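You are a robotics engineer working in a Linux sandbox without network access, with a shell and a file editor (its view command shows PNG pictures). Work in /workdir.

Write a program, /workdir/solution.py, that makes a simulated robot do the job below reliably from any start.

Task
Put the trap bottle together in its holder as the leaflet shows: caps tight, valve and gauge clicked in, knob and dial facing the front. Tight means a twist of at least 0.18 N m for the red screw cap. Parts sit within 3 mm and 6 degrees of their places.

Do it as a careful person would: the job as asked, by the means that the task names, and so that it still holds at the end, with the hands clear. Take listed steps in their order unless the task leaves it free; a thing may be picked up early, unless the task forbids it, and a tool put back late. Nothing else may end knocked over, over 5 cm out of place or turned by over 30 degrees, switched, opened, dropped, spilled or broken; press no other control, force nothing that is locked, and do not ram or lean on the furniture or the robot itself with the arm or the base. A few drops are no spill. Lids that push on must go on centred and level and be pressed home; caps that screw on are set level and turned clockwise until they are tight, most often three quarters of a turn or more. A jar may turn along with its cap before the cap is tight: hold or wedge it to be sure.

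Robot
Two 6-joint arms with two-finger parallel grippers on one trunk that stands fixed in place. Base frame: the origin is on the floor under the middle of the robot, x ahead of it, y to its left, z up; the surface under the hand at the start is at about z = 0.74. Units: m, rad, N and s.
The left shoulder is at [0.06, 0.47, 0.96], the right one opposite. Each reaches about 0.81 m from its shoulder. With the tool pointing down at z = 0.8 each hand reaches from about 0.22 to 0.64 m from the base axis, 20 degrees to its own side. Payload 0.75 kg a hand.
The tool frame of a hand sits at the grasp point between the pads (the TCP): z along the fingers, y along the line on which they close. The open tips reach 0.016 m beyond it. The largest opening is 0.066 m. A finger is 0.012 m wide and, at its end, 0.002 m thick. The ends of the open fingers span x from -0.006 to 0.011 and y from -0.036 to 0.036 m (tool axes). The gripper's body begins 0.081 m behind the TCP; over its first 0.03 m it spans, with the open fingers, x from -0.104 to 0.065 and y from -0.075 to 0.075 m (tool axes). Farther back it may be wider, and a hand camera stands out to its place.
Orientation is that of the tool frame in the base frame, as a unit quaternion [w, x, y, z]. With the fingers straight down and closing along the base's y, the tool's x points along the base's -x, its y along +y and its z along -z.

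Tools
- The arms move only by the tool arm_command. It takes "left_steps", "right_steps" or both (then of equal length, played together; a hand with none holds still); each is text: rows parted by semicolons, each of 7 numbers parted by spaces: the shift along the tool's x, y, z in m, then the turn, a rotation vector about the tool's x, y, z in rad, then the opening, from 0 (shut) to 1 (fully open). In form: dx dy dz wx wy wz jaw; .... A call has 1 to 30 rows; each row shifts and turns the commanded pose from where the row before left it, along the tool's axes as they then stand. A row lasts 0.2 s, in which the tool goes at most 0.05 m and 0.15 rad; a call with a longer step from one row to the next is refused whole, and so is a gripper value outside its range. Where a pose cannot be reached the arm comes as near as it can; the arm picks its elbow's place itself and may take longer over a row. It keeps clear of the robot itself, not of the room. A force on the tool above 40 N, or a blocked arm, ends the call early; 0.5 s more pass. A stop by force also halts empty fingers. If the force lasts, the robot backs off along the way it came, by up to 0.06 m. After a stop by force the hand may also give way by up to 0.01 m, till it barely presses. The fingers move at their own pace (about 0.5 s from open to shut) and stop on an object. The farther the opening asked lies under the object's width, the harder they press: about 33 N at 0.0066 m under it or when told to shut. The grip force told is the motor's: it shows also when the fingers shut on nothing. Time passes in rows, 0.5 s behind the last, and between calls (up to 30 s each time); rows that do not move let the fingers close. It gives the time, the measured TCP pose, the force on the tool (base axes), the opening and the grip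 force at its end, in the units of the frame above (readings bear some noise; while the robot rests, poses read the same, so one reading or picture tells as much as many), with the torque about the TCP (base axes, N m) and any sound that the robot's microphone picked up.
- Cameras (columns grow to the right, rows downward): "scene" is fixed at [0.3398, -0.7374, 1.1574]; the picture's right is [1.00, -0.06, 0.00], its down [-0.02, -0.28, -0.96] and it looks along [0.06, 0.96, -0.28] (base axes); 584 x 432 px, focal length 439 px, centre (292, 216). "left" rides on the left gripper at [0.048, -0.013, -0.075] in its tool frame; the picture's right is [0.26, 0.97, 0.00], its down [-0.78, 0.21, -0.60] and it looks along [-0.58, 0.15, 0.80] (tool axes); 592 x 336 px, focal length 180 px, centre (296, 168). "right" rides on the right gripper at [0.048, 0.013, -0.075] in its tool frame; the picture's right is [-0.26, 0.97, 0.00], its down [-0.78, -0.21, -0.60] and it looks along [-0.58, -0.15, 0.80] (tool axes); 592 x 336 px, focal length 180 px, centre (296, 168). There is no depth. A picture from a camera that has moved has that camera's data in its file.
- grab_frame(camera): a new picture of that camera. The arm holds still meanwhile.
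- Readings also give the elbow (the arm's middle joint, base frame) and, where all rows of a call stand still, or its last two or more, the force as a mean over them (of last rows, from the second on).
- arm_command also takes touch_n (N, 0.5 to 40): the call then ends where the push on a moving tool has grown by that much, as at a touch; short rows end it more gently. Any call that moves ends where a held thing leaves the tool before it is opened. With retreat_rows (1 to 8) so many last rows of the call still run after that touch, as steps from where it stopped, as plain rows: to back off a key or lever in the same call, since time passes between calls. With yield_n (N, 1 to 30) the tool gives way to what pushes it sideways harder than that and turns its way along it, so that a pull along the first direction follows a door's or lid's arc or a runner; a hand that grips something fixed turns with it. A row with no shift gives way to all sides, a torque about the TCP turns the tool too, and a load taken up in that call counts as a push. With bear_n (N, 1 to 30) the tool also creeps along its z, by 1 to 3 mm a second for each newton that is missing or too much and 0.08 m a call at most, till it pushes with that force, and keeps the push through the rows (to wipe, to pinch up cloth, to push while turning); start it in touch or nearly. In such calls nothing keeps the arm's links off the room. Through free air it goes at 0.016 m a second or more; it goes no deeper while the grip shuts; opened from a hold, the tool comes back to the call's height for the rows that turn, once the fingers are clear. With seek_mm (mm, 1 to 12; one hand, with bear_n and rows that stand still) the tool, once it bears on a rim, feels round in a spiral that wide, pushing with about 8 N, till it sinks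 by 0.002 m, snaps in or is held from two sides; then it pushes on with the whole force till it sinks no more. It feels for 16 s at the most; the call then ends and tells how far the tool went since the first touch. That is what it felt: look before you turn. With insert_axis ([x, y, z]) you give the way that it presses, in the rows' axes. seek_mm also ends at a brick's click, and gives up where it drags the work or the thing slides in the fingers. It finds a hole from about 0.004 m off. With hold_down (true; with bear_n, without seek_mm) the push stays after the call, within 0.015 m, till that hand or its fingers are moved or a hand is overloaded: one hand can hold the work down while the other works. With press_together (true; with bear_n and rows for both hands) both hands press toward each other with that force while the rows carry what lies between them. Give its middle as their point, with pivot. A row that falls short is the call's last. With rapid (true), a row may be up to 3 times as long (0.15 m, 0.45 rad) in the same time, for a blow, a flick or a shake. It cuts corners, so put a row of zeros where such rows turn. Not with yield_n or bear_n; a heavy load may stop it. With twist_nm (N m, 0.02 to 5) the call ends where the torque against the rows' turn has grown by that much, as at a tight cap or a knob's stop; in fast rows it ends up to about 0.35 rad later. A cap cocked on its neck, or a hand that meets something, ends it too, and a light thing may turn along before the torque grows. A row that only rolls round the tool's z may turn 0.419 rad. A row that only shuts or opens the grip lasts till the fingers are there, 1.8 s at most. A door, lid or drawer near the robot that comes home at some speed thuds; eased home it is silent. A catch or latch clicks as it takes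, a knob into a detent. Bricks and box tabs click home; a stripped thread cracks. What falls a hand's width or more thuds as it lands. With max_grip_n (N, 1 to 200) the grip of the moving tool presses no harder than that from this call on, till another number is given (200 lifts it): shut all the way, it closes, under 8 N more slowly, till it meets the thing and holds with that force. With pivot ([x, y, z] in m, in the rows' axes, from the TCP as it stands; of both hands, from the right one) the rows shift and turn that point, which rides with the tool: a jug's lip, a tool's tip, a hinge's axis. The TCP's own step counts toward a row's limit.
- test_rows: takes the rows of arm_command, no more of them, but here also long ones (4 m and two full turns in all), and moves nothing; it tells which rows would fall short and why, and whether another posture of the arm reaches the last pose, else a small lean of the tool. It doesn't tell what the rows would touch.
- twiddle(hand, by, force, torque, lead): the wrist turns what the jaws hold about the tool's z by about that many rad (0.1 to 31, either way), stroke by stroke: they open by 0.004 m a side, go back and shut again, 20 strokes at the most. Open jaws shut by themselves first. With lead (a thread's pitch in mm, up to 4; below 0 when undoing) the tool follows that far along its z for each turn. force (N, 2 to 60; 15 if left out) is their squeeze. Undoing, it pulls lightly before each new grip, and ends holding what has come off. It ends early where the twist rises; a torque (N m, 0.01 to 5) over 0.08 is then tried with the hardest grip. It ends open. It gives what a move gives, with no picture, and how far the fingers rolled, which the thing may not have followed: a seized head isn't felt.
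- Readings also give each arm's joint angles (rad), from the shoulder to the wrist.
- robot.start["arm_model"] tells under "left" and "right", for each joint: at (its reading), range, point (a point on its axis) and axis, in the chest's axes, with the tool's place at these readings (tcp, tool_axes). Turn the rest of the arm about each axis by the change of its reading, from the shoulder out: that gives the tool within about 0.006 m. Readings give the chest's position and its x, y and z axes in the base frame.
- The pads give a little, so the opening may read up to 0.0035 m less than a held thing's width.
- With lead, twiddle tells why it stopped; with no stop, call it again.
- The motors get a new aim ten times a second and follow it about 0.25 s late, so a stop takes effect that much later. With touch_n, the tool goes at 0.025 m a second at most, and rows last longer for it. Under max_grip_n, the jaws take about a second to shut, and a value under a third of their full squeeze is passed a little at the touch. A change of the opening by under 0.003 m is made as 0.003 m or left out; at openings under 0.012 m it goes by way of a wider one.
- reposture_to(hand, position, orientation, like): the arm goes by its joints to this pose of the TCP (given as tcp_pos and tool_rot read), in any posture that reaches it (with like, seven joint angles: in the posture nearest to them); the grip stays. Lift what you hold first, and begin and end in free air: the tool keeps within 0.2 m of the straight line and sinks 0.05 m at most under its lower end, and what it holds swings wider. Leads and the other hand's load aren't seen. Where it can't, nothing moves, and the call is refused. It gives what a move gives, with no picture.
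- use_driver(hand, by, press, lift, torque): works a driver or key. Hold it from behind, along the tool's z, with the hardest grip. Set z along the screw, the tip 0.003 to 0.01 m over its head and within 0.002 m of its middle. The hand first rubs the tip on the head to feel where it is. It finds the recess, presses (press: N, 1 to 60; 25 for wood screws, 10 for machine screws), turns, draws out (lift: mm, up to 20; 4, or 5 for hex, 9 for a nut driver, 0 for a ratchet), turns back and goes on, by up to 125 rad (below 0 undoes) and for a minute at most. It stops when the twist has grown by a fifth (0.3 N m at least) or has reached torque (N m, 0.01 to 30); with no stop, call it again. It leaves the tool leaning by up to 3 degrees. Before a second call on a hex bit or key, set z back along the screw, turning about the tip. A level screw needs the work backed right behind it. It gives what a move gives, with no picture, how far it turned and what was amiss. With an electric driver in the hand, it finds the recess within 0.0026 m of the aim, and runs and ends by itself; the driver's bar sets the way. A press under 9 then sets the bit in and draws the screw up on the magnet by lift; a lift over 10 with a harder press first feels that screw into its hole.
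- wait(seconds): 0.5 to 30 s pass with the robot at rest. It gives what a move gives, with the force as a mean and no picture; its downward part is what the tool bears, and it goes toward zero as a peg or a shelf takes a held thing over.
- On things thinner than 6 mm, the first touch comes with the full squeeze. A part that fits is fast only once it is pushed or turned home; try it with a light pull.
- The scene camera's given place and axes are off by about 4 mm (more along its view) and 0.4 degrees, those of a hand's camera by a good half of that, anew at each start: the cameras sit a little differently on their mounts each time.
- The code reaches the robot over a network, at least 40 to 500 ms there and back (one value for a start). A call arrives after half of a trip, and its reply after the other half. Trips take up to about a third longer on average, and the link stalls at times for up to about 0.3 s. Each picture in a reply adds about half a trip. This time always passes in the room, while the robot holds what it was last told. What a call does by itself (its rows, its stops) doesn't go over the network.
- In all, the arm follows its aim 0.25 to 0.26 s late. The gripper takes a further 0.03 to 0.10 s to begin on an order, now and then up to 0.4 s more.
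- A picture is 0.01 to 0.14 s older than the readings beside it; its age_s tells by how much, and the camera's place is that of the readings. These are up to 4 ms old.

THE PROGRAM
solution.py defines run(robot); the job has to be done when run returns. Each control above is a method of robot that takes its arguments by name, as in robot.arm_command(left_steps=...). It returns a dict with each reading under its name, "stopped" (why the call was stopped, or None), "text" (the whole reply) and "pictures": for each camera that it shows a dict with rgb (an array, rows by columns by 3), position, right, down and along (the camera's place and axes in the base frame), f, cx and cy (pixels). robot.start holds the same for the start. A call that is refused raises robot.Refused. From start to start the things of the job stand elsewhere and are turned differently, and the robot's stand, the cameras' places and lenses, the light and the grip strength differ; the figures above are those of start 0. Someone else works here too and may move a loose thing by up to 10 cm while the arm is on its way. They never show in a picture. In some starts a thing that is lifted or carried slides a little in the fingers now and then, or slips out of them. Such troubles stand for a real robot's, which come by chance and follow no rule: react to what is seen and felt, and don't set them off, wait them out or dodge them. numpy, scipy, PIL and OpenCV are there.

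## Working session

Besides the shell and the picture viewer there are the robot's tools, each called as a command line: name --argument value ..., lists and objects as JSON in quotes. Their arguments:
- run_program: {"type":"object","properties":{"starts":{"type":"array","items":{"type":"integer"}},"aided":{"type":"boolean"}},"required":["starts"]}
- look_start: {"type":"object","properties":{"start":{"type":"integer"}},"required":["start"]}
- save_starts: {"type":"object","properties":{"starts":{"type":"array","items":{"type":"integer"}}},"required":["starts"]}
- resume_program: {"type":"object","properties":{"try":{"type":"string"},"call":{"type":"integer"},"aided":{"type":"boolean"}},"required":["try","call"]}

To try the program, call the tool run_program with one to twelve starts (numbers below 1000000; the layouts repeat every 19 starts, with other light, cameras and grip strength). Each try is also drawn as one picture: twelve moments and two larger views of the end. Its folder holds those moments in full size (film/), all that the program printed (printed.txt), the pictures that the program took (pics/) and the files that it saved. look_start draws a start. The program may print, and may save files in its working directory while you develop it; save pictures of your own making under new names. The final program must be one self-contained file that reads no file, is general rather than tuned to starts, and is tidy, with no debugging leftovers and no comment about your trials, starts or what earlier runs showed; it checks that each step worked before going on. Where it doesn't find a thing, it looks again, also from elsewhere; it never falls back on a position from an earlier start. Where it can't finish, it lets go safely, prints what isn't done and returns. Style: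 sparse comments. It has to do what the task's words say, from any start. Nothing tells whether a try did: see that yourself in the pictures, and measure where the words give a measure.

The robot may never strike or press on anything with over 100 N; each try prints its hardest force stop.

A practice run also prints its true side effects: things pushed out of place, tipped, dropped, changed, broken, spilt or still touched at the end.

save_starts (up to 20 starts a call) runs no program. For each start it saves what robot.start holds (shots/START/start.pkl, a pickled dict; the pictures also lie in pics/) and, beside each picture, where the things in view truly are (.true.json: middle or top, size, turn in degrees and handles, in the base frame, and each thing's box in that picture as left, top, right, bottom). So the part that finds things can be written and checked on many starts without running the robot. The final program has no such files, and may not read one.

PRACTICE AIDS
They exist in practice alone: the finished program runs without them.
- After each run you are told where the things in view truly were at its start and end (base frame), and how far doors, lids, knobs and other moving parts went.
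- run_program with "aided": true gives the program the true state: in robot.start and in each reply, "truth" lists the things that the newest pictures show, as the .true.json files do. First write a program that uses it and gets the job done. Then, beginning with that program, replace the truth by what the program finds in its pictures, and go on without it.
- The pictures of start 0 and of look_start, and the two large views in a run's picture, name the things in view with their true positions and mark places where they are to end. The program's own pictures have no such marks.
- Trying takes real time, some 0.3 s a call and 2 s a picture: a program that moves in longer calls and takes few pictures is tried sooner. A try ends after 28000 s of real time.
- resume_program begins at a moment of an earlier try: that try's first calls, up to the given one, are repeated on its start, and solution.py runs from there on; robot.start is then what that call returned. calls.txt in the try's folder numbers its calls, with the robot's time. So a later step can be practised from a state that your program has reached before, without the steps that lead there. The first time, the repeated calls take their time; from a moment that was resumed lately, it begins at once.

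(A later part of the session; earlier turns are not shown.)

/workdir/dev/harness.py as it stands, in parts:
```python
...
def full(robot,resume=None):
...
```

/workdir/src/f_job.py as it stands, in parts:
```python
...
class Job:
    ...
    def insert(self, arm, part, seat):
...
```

```bash
cd /workdir; grep FAILED /tmp/d?.txt | grep -v "cap is not in its place: it did not get home" | head; cat > solution.py <<'EOF'
import sys; sys.path.insert(0,'/workdir/dev')
from harness import *
def run(robot): full(robot)
EOF
free -g | head -2
```

```text
/tmp/d1.txt:  long tube  4.5s left lean 35 goal | left lean 35 goal | w(20,el32,az112,v0.9,0.4s) | left lean 35 goal | w(20,el38,az91,v0.0,0.4s) | left lean 35 goal | w(20,el38,az91,v0.0,0.4s) | left lean 35 goal | w(20,el38,az91,v0.0,0.4s) | left lean 35 goal | w(20,el38,az91,v0.0,0.4s) | left lean 35 goal | w(20,el38,az91,v0.0,0.4s) | left lean 35 goal | w(20,el38,az91,v0.0,0.4s) | left lean 35 goal | w(20,el38,az91,v0.0,0.4s) | left lean 35 goal | w(20,el38,az91,v0.0,0.4s) | FAILED the long tube is not in its place: it did not get home
/tmp/d1.txt:  short tube 7.2s left lean 35 goal | left lean 35 goal | w(20,el28,az81,v0.8,0.5s) | left lean 35 goal | w(20,el28,az104,v0.1,0.6s) | left lean 35 goal | w(20,el28,az104,v0.1,0.6s) | left lean 35 goal | w(20,el28,az104,v0.1,0.6s) | left lean 35 goal | w(20,el28,az104,v0.1,0.6s) | left lean 35 goal | w(20,el28,az104,v0.1,0.6s) | left lean 35 goal | w(20,el28,az104,v0.1,0.6s) | left lean 35 goal | w(20,el28,az104,v0.1,0.6s) | left lean 35 goal | w(20,el28,az104,v0.1,0.6s) | FAILED the short tube is not in its place: it did not get home
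/tmp/d1.txt:  long tube  4.3s left lean 35 goal | left lean 35 goal | w(16,el38,az93,v0.9,0.1s) | left lean 35 goal | w(16,el38,az93,v0.0,0.3s) | left lean 35 goal | w(16,el38,az93,v0.0,0.3s) | left lean 35 goal | w(16,el38,az93,v0.0,0.3s) | left lean 35 goal | w(16,el38,az93,v0.0,0.3s) | left lean 35 goal | w(16,el38,az93,v0.0,0.3s) | left lean 35 goal | w(16,el38,az93,v0.0,0.3s) | left lean 35 goal | w(16,el38,az93,v0.0,0.3s) | left lean 35 goal | w(16,el38,az93,v0.0,0.3s) | FAILED the long tube is not in its place: it did not get home
/tmp/d1.txt:  short tube 7.2s left lean 35 goal | left lean 35 goal | w(20,el28,az105,v0.9,0.4s) | left lean 35 goal | w(20,el28,az105,v0.1,0.7s) | left lean 35 goal | w(20,el28,az105,v0.1,0.6s) | left lean 35 goal | w(20,el28,az105,v0.1,0.6s) | left lean 35 goal | w(20,el28,az105,v0.1,0.6s) | left lean 35 goal | w(20,el28,az105,v0.1,0.6s) | left lean 35 goal | w(20,el28,az105,v0.1,0.6s) | left lean 35 goal | w(20,el28,az105,v0.1,0.6s) | left lean 35 goal | w(20,el28,az105,v0.1,0.6s) | FAILED the short tube is not in its place: it did not get home
/tmp/d1.txt:  long tube  6.2s left lean 45 goal | left lean 45 goal | w(20,el32,az99,v0.9,0.5s) | left lean 45 goal | w(20,el32,az99,v0.0,0.5s) | left lean 45 goal | w(20,el32,az99,v0.0,0.5s) | left lean 45 goal | w(20,el32,az99,v0.0,0.5s) | left lean 45 goal | w(20,el32,az99,v0.0,0.5s) | left lean 45 goal | w(20,el32,az99,v0.0,0.5s) | left lean 45 goal | w(20,el32,az99,v0.0,0.5s) | left lean 45 goal | w(20,el32,az99,v0.0,0.5s) | left lean 45 goal | w(20,el32,az99,v0.0,0.5s) | FAILED the long tube is not in its place: it did not get home
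/tmp/d1.txt:  short tube 6.3s left lean 45 goal | left lean 45 goal | w(20,el28,az83,v0.9,0.5s) | right lean 35 goal | w(20,el28,az-103,v0.0,0.6s) | right lean 35 goal | w(20,el28,az-103,v0.0,0.6s) | right lean 35 goal | w(20,el28,az-103,v0.0,0.6s) | right lean 35 goal | w(20,el28,az-103,v0.0,0.6s) | right lean 35 goal | w(20,el28,az-103,v0.0,0.6s) | right lean 35 goal | w(20,el28,az-103,v0.0,0.6s) | right lean 35 goal | w(20,el28,az-103,v0.0,0.6s) | right lean 35 goal | w(20,el28,az-103,v0.0,0.6s) | FAILED the short tube is not in its place: it did not get home
/tmp/d1.txt:  long tube  5.2s left lean 35 goal | left lean 35 goal | w(25,el28,az89,v1.0,0.5s) | left lean 35 goal | w(20,el28,az104,v0.0,0.5s) | left lean 35 goal | w(20,el28,az104,v0.0,0.5s) | left lean 35 goal | w(20,el28,az104,v0.0,0.5s) | left lean 35 goal | w(20,el28,az104,v0.0,0.5s) | left lean 35 goal | w(20,el28,az104,v0.0,0.5s) | left lean 35 goal | w(20,el28,az104,v0.0,0.5s) | left lean 35 goal | w(20,el28,az104,v0.0,0.5s) | left lean 35 goal | w(20,el28,az104,v0.0,0.4s) | FAILED the long tube is not in its place: it did not get home
/tmp/d1.txt:  short tube 7.6s left lean 35 goal | left lean 35 goal | w(20,el28,az82,v0.8,0.6s) | left lean 35 goal | w(16,el28,az112,v0.1,0.7s) | left lean 35 goal | w(16,el28,az112,v0.1,0.7s) | left lean 35 goal | w(16,el28,az112,v0.1,0.7s) | left lean 35 goal | w(16,el28,az112,v0.1,0.7s) | left lean 35 goal | w(16,el28,az112,v0.1,0.8s) | left lean 35 goal | w(16,el28,az112,v0.1,0.8s) | left lean 35 goal | w(16,el28,az112,v0.1,0.7s) | left lean 35 goal | w(16,el28,az112,v0.1,0.8s) | FAILED the short tube is not in its place: it did not get home
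/tmp/d1.txt:  long tube  1.8s left lean 35 goal | left lean 35 goal | w(25,el34,az77,v0.9,0.0s) | left lean 35 goal | w(20,el28,az110,v0.0,0.0s) | left lean 35 goal | w(20,el28,az110,v0.0,0.0s) | left lean 35 goal | w(20,el28,az110,v0.0,0.1s) | left lean 35 goal | w(20,el28,az110,v0.0,0.0s) | left lean 35 goal | w(20,el28,az110,v0.0,0.0s) | left lean 35 goal | w(20,el28,az110,v0.0,0.1s) | left lean 35 goal | w(20,el28,az110,v0.0,0.0s) | left lean 35 goal | w(20,el28,az110,v0.0,0.0s) | FAILED the long tube is not in its place: it did not get home
/tmp/d1.txt:  short tube 2.6s left lean 35 goal | left lean 35 goal | w(20,el28,az103,v0.8,0.1s) | left lean 35 goal | w(16,el38,az106,v0.1,0.2s) | left lean 35 goal | w(16,el38,az106,v0.1,0.2s) | left lean 35 goal | w(16,el38,az106,v0.1,0.2s) | left lean 35 goal | w(16,el38,az106,v0.1,0.2s) | left lean 35 goal | w(16,el38,az106,v0.1,0.2s) | left lean 35 goal | w(16,el38,az106,v0.1,0.2s) | left lean 35 goal | w(16,el38,az106,v0.1,0.2s) | left lean 35 goal | w(16,el38,az106,v0.1,0.2s) | FAILED the short tube is not in its place: it did not get home
               total        used        free      shared  buff/cache   available
Mem:               3           0           3           0           0           3
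```

run_program --starts '[39,40,41,42,44,46,47,48,49,53,55,56]' --aided true

```text
start 39: the program ran to its end; ended at 939 s after 553 calls; force stops 0; side effects: none; picture: runs/027_start39/film.png
truly, at the start (base frame, m): three-neck bottle middle [0.486, -0.099, 0.81], turned 137.0 degrees; long dip tube middle [0.504, 0.303, 0.833], turned -58.0 degrees; red screw cap middle [0.395, 0.331, 0.749], turned -144.0 degrees; red screw cap middle [0.407, 0.212, 0.749], turned 112.0 degrees; vent valve middle [0.304, 0.017, 0.782], turned -86.0 degrees; vacuum gauge middle [0.316, -0.047, 0.789], turned -86.0 degrees; fitting block middle [0.314, -0.017, 0.753], turned -86.0 degrees; yellow vial middle [0.46, 0.815, 0.774], turned -90.0 degrees; blue vial middle [0.512, 0.815, 0.774], turned -90.0 degrees; orange plug middle [0.451, -0.279, 0.746], turned 90.0 degrees; orange lead middle [0.359, -0.302, 0.743]; tap block middle [0.538, 0.75, 0.749], turned -90.0 degrees; vial block middle [0.538, 0.815, 0.749], turned -90.0 degrees; red vial middle [0.564, 0.815, 0.774], turned -90.0 degrees; cartridge block middle [0.538, 0.685, 0.749], turned -90.0 degrees; orange plug middle [0.451, -0.326, 0.746], turned 90.0 degrees
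truly, at the end (base frame, m): three-neck bottle middle [0.469, 0.091, 0.816], turned -90.0 degrees; long dip tube middle [0.482, 0.128, 0.847], turned -45.0 degrees; short outlet tube middle [0.482, 0.054, 0.89], turned -46.0 degrees; red screw cap middle [0.482, 0.128, 0.883], turned -101.0 degrees; red screw cap middle [0.482, 0.054, 0.883], turned -171.0 degrees; vent valve middle [0.474, 0.091, 0.88], turned -90.0 degrees; vacuum gauge middle [0.482, 0.091, 0.936], turned -91.0 degrees; orange lead middle [0.359, -0.492, 0.743]; orange plug middle [0.451, -0.516, 0.746], turned 90.0 degrees; orange plug middle [0.451, -0.469, 0.746], turned 90.0 degrees; orange lead middle [0.359, -0.397, 0.743]; orange plug middle [0.451, -0.421, 0.746], turned 90.0 degrees; orange plug middle [0.451, -0.374, 0.746], turned 90.0 degrees; cartridge block middle [0.538, 0.685, 0.749], turned -90.0 degrees; orange lead middle [0.359, -0.302, 0.743]; orange plug middle [0.451, -0.326, 0.746], turned 90.0 degrees
1, 243.45]] change [-0.4  0.2 -0.  -0.8  6.5 -3.3] off [ 1.3  0.3 25.  -2.4  6.4 19.1]
         truth valve: d[-0.6  1.6 -0.1] yaw -90/-91 tilt 0.4/1 | bottle: d[-1.8  2.3  0.5] yaw -91/-90 tilt 0.2/0
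   499 856s lower valve settled 0.4 to 4.0 [ 2.6 -1.4  9.6] [1.3 0.3 7.2]
   500 857s press 6 sunk 1.9 [ 2.2 -1.   7.7] [ 2.5 -2.3  5.5]
   501 858s press 11 sunk 4.0 [ 1.8 -0.6  5.6] [ 3.6 -2.3 11.4]
   502 860s press 16 sunk 5.3 [ 1.7 -0.6  4.3] [-1.2  0.2 16.5]
      [503 861s]  heard: snap
   503 861s press 20 sunk 9.1 [ 1.7 -0.4  0.5] [ 4.6 -2.2 19.9]
   508 866s locate valve like 0.52 [[0.57, 248.38], [0.55, 261.39]] change [-0.7  0.8 -2.7 -7.   7.9  3. ] off [-0.7  0.8  0.3 -7.   7.9 18.3]
         truth valve: d[-0.7  1.5 -0.7] yaw -90/-91 tilt 0.6/1 | bottle: d[-1.8  2.7  0.6] yaw -91/-90 tilt 0.2/0
== stage 508 after valve, clock 866, real 1839
   508 866s DONE valve
   508 866s decide gauge left lean 50 goal
   512 878s confirm gauge like 0.43 moved [  0.7   0.8  -0.1   0.8  -2.4 -35.8]
         truth gauge: d[-1.9  0.8  0.1] yaw -89/-86 tilt 0.2/0
   514 880s confirm gauge like 0.39 moved [  0.6  -0.3   0.1  -0.3  -3.  -18.6]
         truth gauge: d[-2.4  1.1  0.2] yaw -90/-86 tilt 0.3/0
   523 891s inspect gauge like 0.39 gap 21.3 [0. 0. 0.]
         truth gauge: d[-2.7  0.7  0.7] yaw -90/-91 tilt 0.2/1
== stage 523 after gauge, clock 891, real 1869
   523 891s decide gauge left lean 50 goal
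   525 895s inspect gauge like 0.36 gap 21.3 [0. 0. 0.]
         truth gauge: d[-0.6  1.2 -0.3] yaw -89/-89 tilt 1.4/1
   530 904s locate gauge like 0.38 [[0.53, 341.4], [0.54, 223.07]] change [-0.9  0.1  0.1 14.9 23.2 22.8] off [-0.7 -0.6 19.8 14.3 23.2 17.9]
         truth gauge: d[-0.7  2.4 -0.2] yaw -89/-90 tilt 1.5/1 | valve: d[-1.1  2.  -0.4] yaw -91/-91 tilt 0.3/1
   540 917s lower gauge settled 0.9 to -1.0 [ 0.8 -0.2  1.3] [ 0.5 -0.4  2.6]
   541 918s press 6 sunk 0.4 [ 1.1 -0.5  0.9] [ 1.2 -0.1  7.3]
   542 920s press 11 sunk 0.4 [ 1.4 -0.9  0.9] [ 1.2 -1.  13.5]
   543 921s press 16 sunk 0.5 [ 1.3 -0.8  0.8] [ 2.2 -0.9 19.3]
      [544 923s]  heard: snap
   544 923s press 20 sunk 1.4 [ 1.5 -0.4 -0.1] [ 2.   0.1 22.5]
   549 927s locate gauge like 0.35 [[0.48, 254.47], [0.53, 246.07]] change [  0.9   0.   -0.5  -1.1  -6.5 -15.8] off [  0.9   0.    0.   -1.1  -6.5 -17. ]
         truth gauge: d[-1.1  1.4  0.2] yaw -91/-91 tilt 0.8/0 | valve: d[-0.9  1.7 -0.3] yaw -90/-90 tilt 0.4/0
== stage 549 after gauge, clock 927, real 1945
   549 927s DONE gauge

start 40: the program ran to its end; ended at 1105 s after 777 calls; force stops 0; side effects: none; picture: runs/027_start40/film.png
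truly, at the start (base frame, m): three-neck bottle middle [0.599, -0.196, 0.81], turned 170.0 degrees; long dip tube middle [0.516, 0.19, 0.833], turned -85.0 degrees; short outlet tube middle [0.521, 0.139, 0.876], turned -85.0 degrees; red screw cap middle [0.404, 0.186, 0.749], turned -126.0 degrees; red screw cap middle [0.36, 0.005, 0.749], turned -18.0 degrees; vent valve middle [0.337, -0.096, 0.782], turned -87.0 degrees; vacuum gauge middle [0.348, -0.161, 0.789], turned -87.0 degrees; yellow vial middle [0.51, 0.715, 0.774], turned -90.0 degrees; blue vial middle [0.562, 0.715, 0.774], turned -90.0 degrees; fitting block middle [0.347, -0.131, 0.753], turned -87.0 degrees; vial block middle [0.588, 0.715, 0.749], turned -90.0 degrees; tap block middle [0.588, 0.65, 0.749], turned -90.0 degrees; red vial middle [0.614, 0.715, 0.774], turned -90.0 degrees; cartridge block middle [0.588, 0.585, 0.749], turned -90.0 degrees; valve part block middle [0.498, 0.9, 0.749], turned -90.0 degrees; green vial middle [0.666, 0.715, 0.774], turned -90.0 degrees
truly, at the end (base frame, m): three-neck bottle middle [0.518, -0.012, 0.816], turned -90.0 degrees; long dip tube middle [0.531, 0.025, 0.847], turned -45.0 degrees; short outlet tube middle [0.532, -0.049, 0.89], turned -30.0 degrees; red screw cap middle [0.531, 0.025, 0.883], turned -29.0 degrees; red screw cap middle [0.532, -0.049, 0.883], turned -173.0 degrees; vent valve middle [0.524, -0.012, 0.88], turned -89.0 degrees; vacuum gauge middle [0.532, -0.012, 0.936], turned -90.0 degrees; orange lead middle [0.409, -0.592, 0.743]; orange lead middle [0.409, -0.497, 0.743]; orange lead middle [0.409, -0.402, 0.743]; orange plug middle [0.501, -0.569, 0.746], turned 90.0 degrees; orange plug middle [0.501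, -0.521, 0.746], turned 90.0 degrees; orange plug middle [0.501, -0.616, 0.746], turned 90.0 degrees; orange plug middle [0.501, -0.474, 0.746], turned 90.0 degrees; yellow vial middle [0.51, 0.715, 0.774], turned -90.0 degrees; orange plug middle [0.501, -0.426, 0.746], turned 90.0 degrees
 gauge: d[6.3 4.8 0.9] yaw -85/-89 tilt 0.2/1
== stage 710 after gauge, clock 1026, real 2444
   710 1026s decide gauge right lean 59 goal
   712 1030s inspect gauge like 0.36 gap 21.3 [0. 0. 0.]
         truth gauge: d[4.9 6.6 0.5] yaw -89/-92 tilt 0.8/2
   719 1040s locate gauge like 0.32 [[0.48, 218.66], [0.46, 191.06]] change [  0.1   0.6   0.   15.8  10.3 -19.9] off [ -0.6   3.6  16.5  17.    4.1 -15.1]
         truth gauge: d[4.3 6.5 0.6] yaw -89/-93 tilt 0.9/1 | valve: d[ 4.5  6.7 -0.4] yaw -89/-89 tilt 0.2/1
   724 1044s locate gauge like 0.31 [[0.41, 223.09], [0.49, 195.41]] change [-0.2  0.3 -0.2  7.   6.   1.3] off [ 0.1  2.8 14.7  9.4 -3.6  7.4]
         truth gauge: d[ 4.7  7.1 -0.1] yaw -88/-91 tilt 0.4/2 | valve: d[ 4.4  6.6 -0.3] yaw -89/-89 tilt 0.2/1
   730 1050s locate gauge like 0.29 [[0.37, 218.8], [0.48, 198.36]] change [ 0.3  0.   0.   3.2 -5.3 -0.3] off [ -0.4   2.3  14.3   2.1 -11.5   6.6]
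         truth gauge: d[4.4 6.7 0.4] yaw -88/-91 tilt 0.3/2 | valve: d[ 4.8  6.9 -0.4] yaw -88/-89 tilt 0.4/1
   738 1059s lower gauge settled 0.5 to -1.0 [ 2.2  1.2 12.9] [-1.  -3.1  7.7]
   744 1063s locate gauge like 0.30 [[0.4, 219.2], [0.48, 196.25]] change [ 0.9  0.4 -0.   1.5  9.2 -7.9] off [ 1.8  2.7 15.   6.8  4.1  2.2]
         truth gauge: d[4.  6.5 0. ] yaw -88/-91 tilt 0.3/1 | valve: d[ 4.3  6.9 -0.4] yaw -88/-89 tilt 0.2/0
   749 1068s locate gauge like 0.31 [[0.44, 219.37], [0.49, 193.99]] change [ 0.2  0.   0.  -6.3 -8.5 -2.6] off [-0.9  2.3 16.  -1.6 -5.8  2. ]
         truth gauge: d[4.9 6.8 0.3] yaw -88/-91 tilt 0.3/1 | valve: d[ 4.6  6.8 -0.2] yaw -88/-89 tilt 0.1/0
   755 1073s locate gauge like 0.30 [[0.43, 219.04], [0.48, 198.48]] change [-0.1 -0.1  0.1  0.7 -1.2  0.3] off [ 0.1  2.5 16.5  0.4 -4.3  9.5]
         truth gauge: d[4.8 6.6 0.6] yaw -87/-90 tilt 0.1/1 | valve: d[ 4.6  6.7 -0.4] yaw -88/-89 tilt 0.2/0
   765 1085s lower gauge settled 1.3 to -1.0 [-0.3  1.4  3.4] [0.1 0.9 2.1]
   766 1086s press 6 sunk 0.0 [-0.6  1.2  3.4] [-3.4 -0.7  5.7]
   767 1088s press 11 sunk 0.2 [-0.6  1.   3.2] [ 2.   1.8 12.5]
      [768 1089s]  heard: snap
   768 1089s press 16 sunk 1.1 [-1.2  1.3  2.3] [-2.1 -1.4 16.2]
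   773 1094s locate gauge like 0.32 [[0.5, 260.32], [0.43, 230.24]] change [ 0.3 -0.  -0.6 -0.1 -0.8  0.2] off [ 0.3 -0.  -0.1 -0.1 -0.8 10.5]
         truth gauge: d[5.1 6.5 0.4] yaw -88/-90 tilt 0.8/1 | valve: d[4.3 6.4 0.1] yaw -88/-89 tilt 0.7/1
== stage 773 after gauge, clock 1094, real 2611
   773 1094s DONE gauge

start 41: the program ran to its end; ended at 885 s after 524 calls; force stops 0; side effects: none; picture: runs/027_start41/film.png
truly, at the start (base frame, m): three-neck bottle middle [0.504, -0.19, 0.81], turned 75.0 degrees; long dip tube middle [0.568, 0.136, 0.833], turned -67.0 degrees; short outlet tube middle [0.588, 0.088, 0.876], turned -67.0 degrees; red screw cap middle [0.477, 0.236, 0.749], turned 33.0 degrees; red screw cap middle [0.374, 0.08, 0.749], turned -108.0 degrees; vent valve middle [0.31, -0.122, 0.782], turned -91.0 degrees; vacuum gauge middle [0.316, -0.188, 0.789], turned -91.0 degrees; fitting block middle [0.317, -0.158, 0.753], turned -91.0 degrees; yellow vial middle [0.46, 0.765, 0.774], turned -90.0 degrees; orange plug middle [0.451, -0.329, 0.746], turned 90.0 degrees; orange lead middle [0.359, -0.352, 0.743]; blue vial middle [0.512, 0.765, 0.774], turned -90.0 degrees; orange plug middle [0.451, -0.375, 0.746], turned 90.0 degrees; orange plug middle [0.451, -0.424, 0.746], turned 90.0 degrees; tap block middle [0.538, 0.7, 0.749], turned -90.0 degrees; red vial middle [0.564, 0.765, 0.774], turned -90.0 degrees
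truly, at the end (base frame, m): three-neck bottle middle [0.469, 0.04, 0.816], turned -94.0 degrees; long dip tube middle [0.485, 0.076, 0.847], turned -94.0 degrees; short outlet tube middle [0.48, 0.002, 0.89], turned -92.0 degrees; red screw cap middle [0.485, 0.076, 0.883], turned 94.0 degrees; red screw cap middle [0.48, 0.002, 0.883], turned 2.0 degrees; vent valve middle [0.475, 0.04, 0.88], turned -95.0 degrees; vacuum gauge middle [0.483, 0.039, 0.936], turned -92.0 degrees; orange lead middle [0.359, -0.542, 0.743]; orange lead middle [0.359, -0.447, 0.743]; orange plug middle [0.451, -0.565, 0.746], turned 90.0 degrees; orange plug middle [0.451, -0.519, 0.746], turned 90.0 degrees; orange plug middle [0.451, -0.47, 0.746], turned 90.0 degrees; orange plug middle [0.451, -0.424, 0.746], turned 90.0 degrees; orange lead middle [0.359, -0.352, 0.743]; orange plug middle [0.451, -0.375, 0.746], turned 90.0 degrees; yellow vial middle [0.46, 0.765, 0.774], turned -90.0 degrees
bottle: d[1.2 1.8 0.6] yaw -94/-94 tilt 0.1/0
   456 772s locate valve like 0.54 [[0.56, 351.82], [0.51, 267.49]] change [-0.7  0.3 -0.2  2.1 11.5  8.5] off [ 2.5 -1.2 21.9  2.4  6.  46. ]
         truth valve: d[ 2.5  1.7 -0. ] yaw -92/-94 tilt 0.3/0 | bottle: d[1.4 2.  0.7] yaw -94/-94 tilt 0.2/0
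   466 783s lower valve settled 2.8 to 4.0 [ 2.2 -2.9  8.9] [-1.4 -0.8  4.6]
   467 784s press 6 sunk 2.2 [ 2.1 -1.8  6.6] [ 0.9 -1.7  6.1]
   468 786s press 11 sunk 3.9 [ 1.6 -1.6  5. ] [ 0.  -1.  11.4]
   469 787s press 16 sunk 6.5 [ 1.8 -1.3  2.4] [ 4.  -4.5 14.9]
      [470 788s]  heard: snap
   470 788s press 20 sunk 8.4 [ 1.9 -1.   0.4] [ 1.5 -1.7 19.6]
   475 794s locate valve like 0.52 [[0.52, 261.4], [0.58, 296.13]] change [ -0.1   0.6  -2.4  -5.9  -1.1 -28.4] off [-0.1  0.6  0.6 -5.9 -1.2 -0.6]
         truth valve: d[ 2.4  1.8 -0.4] yaw -94/-95 tilt 0.4/0 | bottle: d[1.7 1.8 0.5] yaw -94/-94 tilt 0.1/0
== stage 475 after valve, clock 794, real 1614
   475 794s DONE valve
   475 794s decide gauge right lean 50 goal
   481 819s confirm gauge like 0.45 moved [-0.9  0.2  0.   0.3  8.2  7.7]
         truth gauge: d[2.3 1.6 0.3] yaw -90/-91 tilt 0.5/0
   483 821s confirm gauge like 0.44 moved [ 0.4 -0.1  0.2 -1.5  0.5  8.2]
         truth gauge: d[1.9 1.7 0.4] yaw -90/-91 tilt 0.5/0
   492 831s inspect gauge like 0.34 gap 21.1 [0. 0. 0.]
         truth gauge: d[3.2 3.2 0.2] yaw -90/-90 tilt 0.8/1
== stage 492 after gauge, clock 831, real 1666
   492 831s decide gauge right lean 50 goal
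   494 835s inspect gauge like 0.34 gap 21.1 [0. 0. 0.]
         truth gauge: d[ 3.4  2.1 -0.2] yaw -91/-91 tilt 1.6/2
   501 850s locate gauge like 0.35 [[0.5, 242.59], [0.55, 202.78]] change [ 1.3  0.   0.6 -9.5 -4.3  4.3] off [ 0.2 -0.4 17.  -7.6 -6.6 30.5]
         truth gauge: d[ 2.7  1.2 -0.3] yaw -93/-92 tilt 1.7/1 | valve: d[ 2.1  1.4 -0.5] yaw -95/-95 tilt 1.2/0
   511 861s lower gauge settled 1.2 to -1.0 [-0.5  1.   2.1] [-0.4 -2.2  3.4]
   512 862s press 6 sunk 0.4 [-0.1  1.3  1.8] [0.2 0.8 9.6]
   513 864s press 11 sunk 0.7 [0.2 0.9 1.4] [-2.4 -2.2 13.4]
      [514 865s]  heard: snap
   514 865s press 16 sunk 1.6 [-0.   1.4  0.6] [ 1.7  1.5 17.2]
   519 869s locate gauge like 0.36 [[0.49, 253.71], [0.54, 263.98]] change [-0.2  0.1 -0.6  5.7  6.2  6.7] off [-0.2  0.1 -0.1  5.7  6.3 31. ]
         truth gauge: d[2.5 0.8 0.1] yaw -93/-92 tilt 0.6/0 | valve: d[ 1.3  0.6 -0.1] yaw -95/-95 tilt 0.9/0
== stage 519 after gauge, clock 869, real 1756
   519 869s DONE gauge

start 42: the program ran to its end; ended at 777 s after 473 calls; force stops 0; side effects: none; picture: runs/027_start42/film.png
truly, at the start (base frame, m): three-neck bottle middle [0.586, -0.018, 0.81], turned 53.0 degrees; long dip tube middle [0.633, 0.322, 0.833], turned -114.0 degrees; short outlet tube middle [0.611, 0.275, 0.876], turned -114.0 degrees; red screw cap middle [0.436, 0.422, 0.749], turned -99.0 degrees; red screw cap middle [0.467, 0.324, 0.749], turned -103.0 degrees; vent valve middle [0.376, 0.096, 0.782], turned -106.0 degrees; vacuum gauge middle [0.366, 0.031, 0.789], turned -106.0 degrees; fitting block middle [0.374, 0.06, 0.753], turned -106.0 degrees; orange lead middle [0.409, -0.202, 0.743]; orange plug middle [0.501, -0.179, 0.746], turned 90.0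 degrees; orange plug middle [0.501, -0.226, 0.746], turned 90.0 degrees; orange lead middle [0.409, -0.297, 0.743]; orange plug middle [0.501, -0.274, 0.746], turned 90.0 degrees; tube stand middle [0.622, 0.299, 0.806], turned -114.0 degrees; orange plug middle [0.501, -0.321, 0.746], turned 90.0 degrees
truly, at the end (base frame, m): three-neck bottle middle [0.518, 0.189, 0.816], turned -94.0 degrees; long dip tube middle [0.534, 0.225, 0.847], turned -76.0 degrees; short outlet tube middle [0.529, 0.152, 0.89], turned -96.0 degrees; red screw cap middle [0.534, 0.225, 0.883], turned -97.0 degrees; red screw cap middle [0.529, 0.152, 0.883], turned -54.0 degrees; vent valve middle [0.524, 0.189, 0.879], turned -95.0 degrees; vacuum gauge middle [0.532, 0.189, 0.936], turned -92.0 degrees; orange lead middle [0.409, -0.392, 0.743]; orange plug middle [0.501, -0.416, 0.746], turned 90.0 degrees; orange plug middle [0.501, -0.369, 0.746], turned 90.0 degrees; orange lead middle [0.409, -0.297, 0.743]; orange plug middle [0.501, -0.321, 0.746], turned 90.0 degrees; new diaphragm middle [0.437, -0.86, 0.758], turned -90.0 degrees; orange plug middle [0.501, -0.274, 0.746], turned 90.0 degrees
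.2 23.4  1.5 -6.4 66.9]
         truth valve: d[ 2.6 -2.4  0.1] yaw -92/-93 tilt 0.4/0 | bottle: d[ 1.8 -1.   0.2] yaw -96/-94 tilt 0.1/0
   424 707s lower valve settled 0.4 to 4.0 [1.2 1.  9.2] [0.3 1.3 6.8]
   425 708s press 6 sunk 2.3 [0.9 1.1 7. ] [-0.9  0.1  6. ]
   426 710s press 11 sunk 3.3 [1.  1.4 6. ] [ 2.2 -1.  13. ]
   427 711s press 16 sunk 4.0 [1.  1.5 5.2] [ 0.4  0.6 17.3]
   428 712s press 20 sunk 7.1 [1.  1.4 2.1] [ 4.4 -2.6 18.1]
      [429 713s]  heard: snap
   429 713s press 24 sunk 8.6 [0.9 1.5 0.6] [ 3.  -0.1 25.8]
   434 718s locate valve like 0.51 [[0.56, 259.81], [0.51, 264.16]] change [ -0.2  -0.2  -2.1  -4.6   4.6 -16. ] off [-0.1 -0.2  0.9 -4.7  4.5 23.8]
         truth valve: d[ 3.1 -1.8 -0.7] yaw -92/-95 tilt 0.4/0 | bottle: d[ 2.6 -2.3 -0.1] yaw -94/-94 tilt 0.1/0
== stage 434 after valve, clock 718, real 1521
   434 718s DONE valve
   434 718s decide gauge left lean 40 goal
   438 729s confirm gauge like 0.41 moved [-0.  -0.4 -0.   1.   4.5  6.4]
         truth gauge: d[ 1.8 -1.9  0.3] yaw -105/-106 tilt 0.1/0
   440 730s confirm gauge like 0.40 moved [ -0.2   0.2   0.    1.2   1.9 -48. ]
         truth gauge: d[ 1.9 -2.   0.3] yaw -108/-106 tilt 0.1/0
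   445 736s inspect gauge like 0.34 gap 21.3 [0. 0. 0.]
         truth gauge: d[ 3.2 -2.2  0.6] yaw -108/-107 tilt 0.6/0
== stage 445 after gauge, clock 736, real 1548
   445 736s decide gauge left lean 40 goal
   447 740s inspect gauge like 0.34 gap 21.3 [0. 0. 0.]
         truth gauge: d[ 3.6 -1.7  0.3] yaw -91/-90 tilt 0.9/1
   451 747s locate gauge like 0.32 [[0.5, 286.62], [0.49, 226.6]] change [  1.6  -0.3  -0.2  -5.9 -12.3  29.9] off [  0.9   0.9  17.2  -8.4 -11.6  50.4]
         truth gauge: d[ 3.  -1.2  1. ] yaw -91/-90 tilt 0.9/1 | valve: d[ 3.7 -1.2 -0.6] yaw -93/-95 tilt 0.4/0
   460 757s lower gauge settled 0.3 to -1.0 [-0.5  0.8  0.9] [-0.6  1.7  5.8]
   461 758s press 6 sunk 0.2 [-0.5  0.9  0.7] [-1.4  1.1  9.6]
   462 760s press 11 sunk 0.5 [-0.8  1.1  0.5] [-1.5  1.2 14.8]
   463 761s press 16 sunk 0.7 [-0.7  0.9  0.3] [ 2.6  1.4 19.9]
      [464 762s]  heard: snap
   464 762s press 20 sunk 1.6 [-0.8  1.3 -0.6] [-1.6  0.7 22. ]
   469 766s locate gauge like 0.37 [[0.52, 253.05], [0.55, 241.62]] change [  1.1  -0.2  -0.6  -1.  -22.4  31. ] off [  1.1  -0.2  -0.1  -0.6 -22.4  62.1]
         truth gauge: d[ 2.3 -2.3 -0. ] yaw -90/-92 tilt 1.5/0 | valve: d[ 2.4 -1.6  0.7] yaw -94/-95 tilt 0.4/0
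== stage 469 after gauge, clock 766, real 1626
   469 766s DONE gauge

start 44: the program ran to its end; ended at 917 s after 514 calls; force stops 0; side effects: none; picture: runs/027_start44/film.png
truly, at the start (base frame, m): three-neck bottle middle [0.443, -0.209, 0.81], turned 14.0 degrees; long dip tube middle [0.54, 0.234, 0.833], turned -79.0 degrees; short outlet tube middle [0.55, 0.183, 0.876], turned -79.0 degrees; red screw cap middle [0.296, 0.21, 0.749], turned -158.0 degrees; red screw cap middle [0.382, 0.181, 0.749], turned -62.0 degrees; vent valve middle [0.361, 0.004, 0.782], turned -92.0 degrees; vacuum gauge middle [0.367, -0.061, 0.789], turned -92.0 degrees; tube stand middle [0.545, 0.209, 0.806], turned -79.0 degrees; fitting block middle [0.368, -0.031, 0.753], turned -92.0 degrees; orange lead middle [0.359, -0.352, 0.743]; orange plug middle [0.451, -0.329, 0.746], turned 90.0 degrees; orange plug middle [0.451, -0.376, 0.746], turned 90.0 degrees; orange plug middle [0.451, -0.424, 0.746], turned 90.0 degrees; orange lead middle [0.359, -0.447, 0.743]
truly, at the end (base frame, m): three-neck bottle middle [0.469, 0.039, 0.816], turned -94.0 degrees; long dip tube middle [0.485, 0.075, 0.847], turned -67.0 degrees; short outlet tube middle [0.48, 0.002, 0.89], turned -64.0 degrees; red screw cap middle [0.485, 0.075, 0.883], turned -111.0 degrees; red screw cap middle [0.48, 0.002, 0.883], turned 17.0 degrees; vent valve middle [0.475, 0.039, 0.88], turned -93.0 degrees; vacuum gauge middle [0.483, 0.039, 0.936], turned -90.0 degrees; orange lead middle [0.359, -0.542, 0.743]; orange lead middle [0.359, -0.447, 0.743]; orange plug middle [0.451, -0.566, 0.746], turned 90.0 degrees; orange plug middle [0.451, -0.519,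 0.746], turned 90.0 degrees; orange plug middle [0.451, -0.471, 0.746], turned 90.0 degrees; orange plug middle [0.451, -0.424, 0.746], turned 90.0 degrees; orange lead middle [0.359, -0.352, 0.743]; orange plug middle [0.451, -0.376, 0.746], turned 90.0 degrees; yellow vial middle [0.46, 0.765, 0.774], turned -90.0 degrees
.68], [0.54, 245.1]] change [ 0.2 -0.  -0.1 -7.5 -3.7  0.9] off [ 0.  -0.3 24.4 -5.5 -5.8 28.3]
         truth valve: d[7.  0.5 1.3] yaw -92/-93 tilt 0.5/0 | bottle: d[ 6.3 -0.2  0.3] yaw -94/-94 tilt 0.1/0
   466 833s lower valve settled 0.7 to 4.0 [-0.6 -1.5  9.3] [-1.4  0.4  6.5]
   467 834s press 6 sunk 1.5 [-0.7 -1.2  7.8] [-0.9  0.2  7.9]
   468 836s press 11 sunk 2.6 [-0.5 -1.3  6.7] [ 0.3 -1.2 13.9]
   469 837s press 16 sunk 3.6 [-0.5 -1.4  5.7] [-0.3  0.1 18.4]
      [470 838s]  heard: snap
   470 838s press 20 sunk 7.7 [-0.7 -1.1  1.6] [ 0.5 -1.6 18.7]
   475 843s locate valve like 0.56 [[0.51, 249.33], [0.61, 238.95]] change [  0.2   0.2  -1.7   5.7 -16.8  -5. ] off [  0.2   0.2   1.3   6.  -16.7  28.7]
         truth valve: d[6.8 0.2 0.4] yaw -92/-92 tilt 1.2/0 | bottle: d[6.1 0.9 0.4] yaw -94/-94 tilt 0.2/0
== stage 475 after valve, clock 843, real 1720
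   475 843s DONE valve
   475 843s decide gauge left lean 40 goal
   480 856s confirm gauge like 0.39 moved [-0.7 -0.3 -0.   1.2  3.3  8.7]
         truth gauge: d[7.6 0.  0. ] yaw -92/-92 tilt 0.2/0
   482 858s confirm gauge like 0.42 moved [-0.1  0.2  0.1  1.6  4.2 -4.5]
         truth gauge: d[ 7.6 -0.1  0.2] yaw -92/-92 tilt 0.2/0
   487 865s inspect gauge like 0.32 gap 21.1 [0. 0. 0.]
         truth gauge: d[ 7.3  1.7 -0.7] yaw -92/-92 tilt 0.4/1
== stage 487 after gauge, clock 865, real 1752
   487 865s decide gauge left lean 40 goal
   489 870s inspect gauge like 0.27 gap 21.1 [0. 0. 0.]
         truth gauge: d[7.3 1.8 1.1] yaw -91/-90 tilt 1.1/2
   497 885s locate gauge like 0.33 [[0.42, 325.39], [0.53, 248.2]] change [  0.5   1.8  -0.3  18.6 -14.  -26.2] off [  1.5  -0.   14.3  16.4 -19.   -2. ]
         truth gauge: d[7.1 1.2 0.6] yaw -90/-91 tilt 2.1/3 | valve: d[ 7.2  0.3 -0.1] yaw -90/-92 tilt 0.7/0
   500 890s lower gauge settled 0.5 to -1.0 [-0.  -1.4  2.4] [-1.   1.4  5.5]
   501 892s press 6 sunk 0.5 [-0.1 -1.3  1.9] [-2.4  1.8  9.5]
   502 893s press 11 sunk 0.8 [-0.3 -0.8  1.6] [-2.1  2.5 13.8]
   503 894s press 16 sunk 1.0 [-0.2 -0.8  1.3] [ 0.2  0.1 18.4]
      [504 896s]  heard: snap
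   504 896s press 20 sunk 1.7 [-0.7 -0.8  0.6] [-2.4  0.8 19. ]
   509 901s locate gauge like 0.39 [[0.47, 244.52], [0.63, 280.06]] change [  0.9   0.1  -0.5  -1.9 -15.   38.8] off [  0.9   0.1  -0.   -1.8 -15.   55.7]
         truth gauge: d[7.  0.3 0.6] yaw -89/-90 tilt 1.7/1 | valve: d[6.4 0.5 0.3] yaw -92/-93 tilt 0.9/1
== stage 509 after gauge, clock 901, real 1834
   509 901s DONE gauge

start 46: the program ran to its end; ended at 742 s after 469 calls; force stops 0; side effects: none; picture: runs/027_start46/film.png
truly, at the start (base frame, m): three-neck bottle middle [0.492, -0.156, 0.81], turned 124.0 degrees; long dip tube middle [0.514, 0.255, 0.833], turned -63.0 degrees; short outlet tube middle [0.537, 0.209, 0.876], turned -63.0 degrees; red screw cap middle [0.403, 0.237, 0.749], turned -87.0 degrees; red screw cap middle [0.341, -0.011, 0.749], turned -113.0 degrees; vent valve middle [0.34, -0.143, 0.782], turned -102.0 degrees; vacuum gauge middle [0.334, -0.208, 0.789], turned -102.0 degrees; fitting block middle [0.34, -0.179, 0.753], turned -102.0 degrees; orange plug middle [0.451, -0.329, 0.746], turned 90.0 degrees; yellow vial middle [0.46, 0.765, 0.774], turned -90.0 degrees; orange lead middle [0.359, -0.352, 0.743]; orange plug middle [0.451, -0.375, 0.746], turned 90.0 degrees; blue vial middle [0.512, 0.765, 0.774], turned -90.0 degrees; tap block middle [0.538, 0.7, 0.749], turned -90.0 degrees; orange plug middle [0.451, -0.424, 0.746], turned 90.0 degrees; red vial middle [0.564, 0.765, 0.774], turned -90.0 degrees
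truly, at the end (base frame, m): three-neck bottle middle [0.467, 0.041, 0.816], turned -91.0 degrees; long dip tube middle [0.482, 0.078, 0.847], turned -47.0 degrees; short outlet tube middle [0.48, 0.004, 0.89], turned -32.0 degrees; red screw cap middle [0.482, 0.078, 0.883], turned -48.0 degrees; red screw cap middle [0.48, 0.004, 0.883], turned -4.0 degrees; vent valve middle [0.473, 0.041, 0.88], turned -90.0 degrees; vacuum gauge middle [0.481, 0.041, 0.936], turned -93.0 degrees; orange lead middle [0.359, -0.542, 0.743]; orange lead middle [0.359, -0.447, 0.743]; orange plug middle [0.451, -0.565, 0.746], turned 90.0 degrees; orange plug middle [0.451, -0.519, 0.746], turned 90.0 degrees; orange plug middle [0.451, -0.47, 0.746], turned 90.0 degrees; orange plug middle [0.451, -0.424, 0.746], turned 90.0 degrees; cartridge block middle [0.538, 0.635, 0.749], turned -90.0 degrees; yellow vial middle [0.46, 0.765, 0.774], turned -90.0 degrees; orange lead middle [0.359, -0.352, 0.743]
.53, 419.73], [0.36, 235.28]] change [ 0.6 -0.1 -0.8 -8.8 -3.8  0.9] off [ 0.5  1.2 24.9 -6.   2.2 23.5]
         truth valve: d[-5.3  3.   0.8] yaw -90/-91 tilt 0.4/1 | bottle: d[-5.4  4.7  1.4] yaw -91/-91 tilt 0.1/0
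   418 674s lower valve settled 0.5 to 4.0 [ 0.7 -0.8  9.9] [0.5 1.6 7.9]
   419 675s press 6 sunk 3.8 [ 0.3 -0.2  6.1] [-0.5 -0.5  5.3]
   420 676s press 11 sunk 6.0 [0.3 0.  3.9] [ 1.7 -1.5 13.2]
   421 678s press 16 sunk 7.2 [ 0.3 -0.1  2.6] [-0.5  0.1 17.4]
   422 679s press 20 sunk 9.1 [0.4 0.3 0.8] [ 3.6 -2.5 18.6]
      [423 680s]  heard: snap
   423 680s press 24 sunk 11.5 [ 0.4  0.2 -1.6] [ 0.1  0.1 25.2]
   428 684s locate valve like 0.53 [[0.57, 316.56], [0.52, 257.8]] change [-0.3  0.4 -2.4  3.3  2.6 11.1] off [-0.3  0.4  0.6  3.3  2.6 39.4]
         truth valve: d[-5.8  3.9  0.1] yaw -89/-90 tilt 0.2/0 | bottle: d[-5.6  4.7  1.1] yaw -91/-91 tilt 0.1/0
== stage 428 after valve, clock 684, real 1463
   428 684s DONE valve
   428 684s decide gauge right lean 50 goal
   432 694s confirm gauge like 0.45 moved [-1.2 -1.7  0.   1.   3.  11.8]
         truth gauge: d[-3.4  3.   0.3] yaw -101/-102 tilt 0.4/0
   434 695s confirm gauge like 0.44 moved [-0.3 -0.3  0.1 -2.6  4.8  2.9]
         truth gauge: d[-3.1  3.2  0.4] yaw -101/-102 tilt 0.3/0
   440 702s inspect gauge like 0.34 gap 21.1 [0. 0. 0.]
         truth gauge: d[-4.4  2.3  1. ] yaw -101/-102 tilt 0.4/0
== stage 440 after gauge, clock 702, real 1493
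   440 702s decide gauge right lean 50 goal
   442 706s inspect gauge like 0.33 gap 21.1 [0. 0. 0.]
         truth gauge: d[-6.1  1.8 -0.1] yaw -87/-88 tilt 2.1/2
   450 717s locate gauge like 0.30 [[0.44, 231.68], [0.46, 219.99]] change [ 0.1 -1.5  1.3 11.1 20.1 49.8] off [ 0.5  0.3 19.1  9.3 23.2 50.4]
         truth gauge: d[-4.9  3.5  0.1] yaw -88/-90 tilt 1.1/1 | valve: d[-6.   3.2 -0.3] yaw -91/-90 tilt 0.8/0
   457 725s lower gauge settled 0.3 to -1.0 [0.9 0.5 2.2] [1.5 0.3 3. ]
   458 726s press 6 sunk 0.4 [ 0.8 -0.   1.8] [-2.6 -1.3  7.6]
   459 728s press 11 sunk 0.4 [ 1.1 -0.   1.7] [ 2.2  0.5 12.2]
      [460 729s]  heard: snap
   460 729s press 16 sunk 1.5 [1.2 0.  0.7] [ 2.4  0.8 15. ]
   465 733s locate gauge like 0.33 [[0.47, 253.18], [0.52, 230.13]] change [ -0.    0.6  -0.5   9.1   9.7 -19.7] off [ -0.    0.6   0.    9.2   9.7 -30. ]
         truth gauge: d[-5.5  2.5  0.6] yaw -92/-93 tilt 0.7/0 | valve: d[-6.6  3.   0.3] yaw -91/-90 tilt 1.0/0
== stage 465 after gauge, clock 733, real 1573
   465 733s DONE gauge

start 47: the program ran to its end; ended at 905 s after 449 calls; force stops 0; side effects: wb gauge on the floor; picture: runs/027_start47/film.png
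truly, at the start (base frame, m): three-neck bottle middle [0.523, -0.041, 0.81], turned -64.0 degrees; long dip tube middle [0.511, 0.332, 0.833], turned -103.0 degrees; short outlet tube middle [0.499, 0.282, 0.876], turned -103.0 degrees; red screw cap middle [0.371, 0.206, 0.749], turned -177.0 degrees; red screw cap middle [0.397, 0.112, 0.749], turned -178.0 degrees; vent valve middle [0.313, -0.002, 0.782], turned -62.0 degrees; vacuum gauge middle [0.35, -0.056, 0.789], turned -62.0 degrees; fitting block middle [0.336, -0.03, 0.753], turned -62.0 degrees; orange lead middle [0.359, -0.302, 0.743]; tube stand middle [0.505, 0.307, 0.806], turned -103.0 degrees; orange plug middle [0.451, -0.279, 0.746], turned 90.0 degrees; orange plug middle [0.451, -0.325, 0.746], turned 90.0 degrees; orange lead middle [0.359, -0.397, 0.743]
truly, at the end (base frame, m): three-neck bottle middle [0.47, 0.09, 0.816], turned -94.0 degrees; long dip tube middle [0.485, 0.126, 0.847], turned -94.0 degrees; short outlet tube middle [0.48, 0.052, 0.89], turned -79.0 degrees; red screw cap middle [0.485, 0.126, 0.883], turned -128.0 degrees; red screw cap middle [0.481, 0.052, 0.883], turned -46.0 degrees; vent valve middle [0.475, 0.09, 0.88], turned -92.0 degrees; orange lead middle [0.359, -0.492, 0.743]; orange plug middle [0.451, -0.515, 0.746], turned 90.0 degrees; orange plug middle [0.451, -0.469, 0.746], turned 90.0 degrees; orange lead middle [0.359, -0.397, 0.743]; orange plug middle [0.451, -0.42, 0.746], turned 90.0 degrees; orange plug middle [0.451, -0.374, 0.746], turned 90.0 degrees; cartridge block middle [0.538, 0.685, 0.749], turned -90.0 degrees; tube stand middle [0.505, 0.307, 0.806], turned -103.0 degrees; orange lead middle [0.359, -0.302, 0.743]; orange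 plug middle [0.451, -0.325, 0.746], turned 90.0 degrees
was stopped: stopped in row 7 (left hand): the held thing left the tool; the commanded pose is now the measured one
   429 852s DROPPED gauge [379.2 -47.6 870.6]
         truth gauge true [0.259, 0.008, 0.032]
Traceback (most recent call last):
  File "/workdir/dev/trap.py", line 1481, in install
    self.deliver(part)
    ~~~~~~~~~~~~^^^^^^
  File "/workdir/dev/trap.py", line 1331, in deliver
    self.space.travel(arm, over @ grip, 0.15)
    ~~~~~~~~~~~~~~~~~^^^^^^^^^^^^^^^^^^^^^^^^
  File "/workdir/dev/trap.py", line 934, in travel
    return arm.track(path[1:], speed)
           ~~~~~~~~~^^^^^^^^^^^^^^^^^
  File "/workdir/dev/trap.py", line 232, in track
    if self.send(aims, **options):
       ~~~~~~~~~^^^^^^^^^^^^^^^^^
  File "/workdir/dev/trap.py", line 215, in send
    raise Failed("the %s arm was stopped: %s" % (self.hand, self.reply["stopped"]))
trap.Failed: the left arm was stopped: stopped in row 7 (left hand): the held thing left the tool; the commanded pose is now the measured one

During handling of the above exception, another exception occurred:

Traceback (most recent call last):
  File "/workdir/dev/harness.py", line 106, in full
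    try: job.install(p); note('DONE',p.name)
         ~~~~~~~~~~~^^^
  File "/workdir/dev/trap.py", line 1489, in install
    self.recover(part)
    ~~~~~~~~~~~~^^^^^^
  File "/workdir/dev/trap.py", line 1474, in recover
    self.search(root)
    ~~~~~~~~~~~^^^^^^
  File "/workdir/dev/harness.py", line 71, in g
    try: return f(s,*a,**k)
                ~^^^^^^^^^^
  File "/workdir/dev/trap.py", line 1201, in search
    if was is not None and self.find(self.tour(was[:3, 3]), thing) or self.find(self.tour(), thing):
                           ~~~~~~~~~^^^^^^^^^^^^^^^^^^^^^^^^^^^^^^
  File "/workdir/dev/trap.py", line 1171, in find
    heights, yaws, flips, least = outlines(thing)
                                  ~~~~~~~~^^^^^^^
  File "/workdir/dev/trap.py", line 1098, in outlines
    return {"stand": ([0.005, STAND_TOP], HALF_TURN, [0, PI], 0.27), "block": ([BLOCK_TOP], HALF_TURN, [0, PI], 0.27),
           ~~~~~~~~~~~~~~~~~~~~~~~~~~~~~~~~~~~~~~~~~~~~~~~~~~~~~~~~~~~~~~~~~~~~~~~~~~~~~~~~~~~~~~~~~~~~~~~~~~~~~~~~~~~
KeyError: 'gauge'
   446 899s GAVE UP gauge

start 48: the program ran to its end; ended at 895 s after 475 calls; force stops 0; side effects: none; picture: runs/027_start48/film.png
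truly, at the start (base frame, m): three-neck bottle middle [0.461, -0.201, 0.81], turned 83.0 degrees; long dip tube middle [0.504, 0.153, 0.833], turned -107.0 degrees; short outlet tube middle [0.489, 0.103, 0.876], turned -107.0 degrees; red screw cap middle [0.347, 0.17, 0.749], turned -111.0 degrees; red screw cap middle [0.35, -0.017, 0.749], turned -177.0 degrees; vent valve middle [0.306, -0.135, 0.782], turned -72.0 degrees; vacuum gauge middle [0.334, -0.194, 0.789], turned -72.0 degrees; yellow vial middle [0.46, 0.665, 0.774], turned -90.0 degrees; blue vial middle [0.512, 0.665, 0.774], turned -90.0 degrees; red vial middle [0.564, 0.665, 0.774], turned -90.0 degrees; vial block middle [0.538, 0.665, 0.749], turned -90.0 degrees; tap block middle [0.538, 0.6, 0.749], turned -90.0 degrees; valve part block middle [0.448, 0.85, 0.749], turned -90.0 degrees; cartridge block middle [0.538, 0.535, 0.749], turned -90.0 degrees; green vial middle [0.616, 0.665, 0.774], turned -90.0 degrees; fitting block middle [0.325, -0.166, 0.753], turned -72.0 degrees
truly, at the end (base frame, m): three-neck bottle middle [0.468, -0.06, 0.816], turned -94.0 degrees; long dip tube middle [0.484, -0.024, 0.847], turned -29.0 degrees; short outlet tube middle [0.479, -0.098, 0.89], turned -95.0 degrees; red screw cap middle [0.484, -0.024, 0.883], turned -18.0 degrees; red screw cap middle [0.479, -0.098, 0.883], turned -27.0 degrees; vent valve middle [0.473, -0.062, 0.88], turned -92.0 degrees; vacuum gauge middle [0.481, -0.063, 0.936], turned -90.0 degrees; orange lead middle [0.359, -0.547, 0.743]; orange lead middle [0.359, -0.642, 0.743]; yellow vial middle [0.46, 0.665, 0.774], turned -90.0 degrees; orange lead middle [0.359, -0.452, 0.743]; orange plug middle [0.451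, -0.57, 0.746], turned 90.0 degrees; orange plug middle [0.451, -0.524, 0.746], turned 90.0 degrees; orange plug middle [0.451, -0.619, 0.746], turned 90.0 degrees; orange plug middle [0.451, -0.475, 0.746], turned 90.0 degrees; orange plug middle [0.451, -0.665, 0.746], turned 90.0 degrees
 417 800s locate valve like 0.53 [[0.51, 323.21], [0.59, 293.24]] change [ -2.5  -0.    0.1   0.9  -3.2 -78.6] off [ -2.5   0.8  24.4  -2.6  -5.3 -51.1]
         truth valve: d[-2.8  0.6  0.7] yaw -97/-97 tilt 0.4/0 | bottle: d[-2.  -0.5 -0.2] yaw -94/-94 tilt 0.1/0
   425 812s lower valve settled 0.4 to 4.0 [0.3 1.4 8.1] [ 0.2 -0.4  5.7]
   426 814s press 6 sunk 1.3 [0.3 1.2 6.9] [3.  2.1 8.5]
   427 815s press 11 sunk 2.7 [0.1 0.6 5.5] [ 0.  -0.1 14. ]
      [428 817s]  heard: snap
   428 817s press 16 sunk 6.8 [0.  0.2 1.4] [ 4.1  3.4 16.9]
   433 821s locate valve like 0.56 [[0.5, 257.12], [0.62, 308.46]] change [  1.1  -0.1  -1.4 -26.9 -13.8 -16. ] off [  1.1  -0.1   1.6 -26.7 -14.2  17.5]
         truth valve: d[-2.8  0.8  0.1] yaw -93/-92 tilt 1.8/2 | bottle: d[-2.5 -0.4 -0.1] yaw -94/-94 tilt 0.1/0
== stage 433 after valve, clock 821, real 1707
   433 821s DONE valve
   433 821s decide gauge right lean 40 goal
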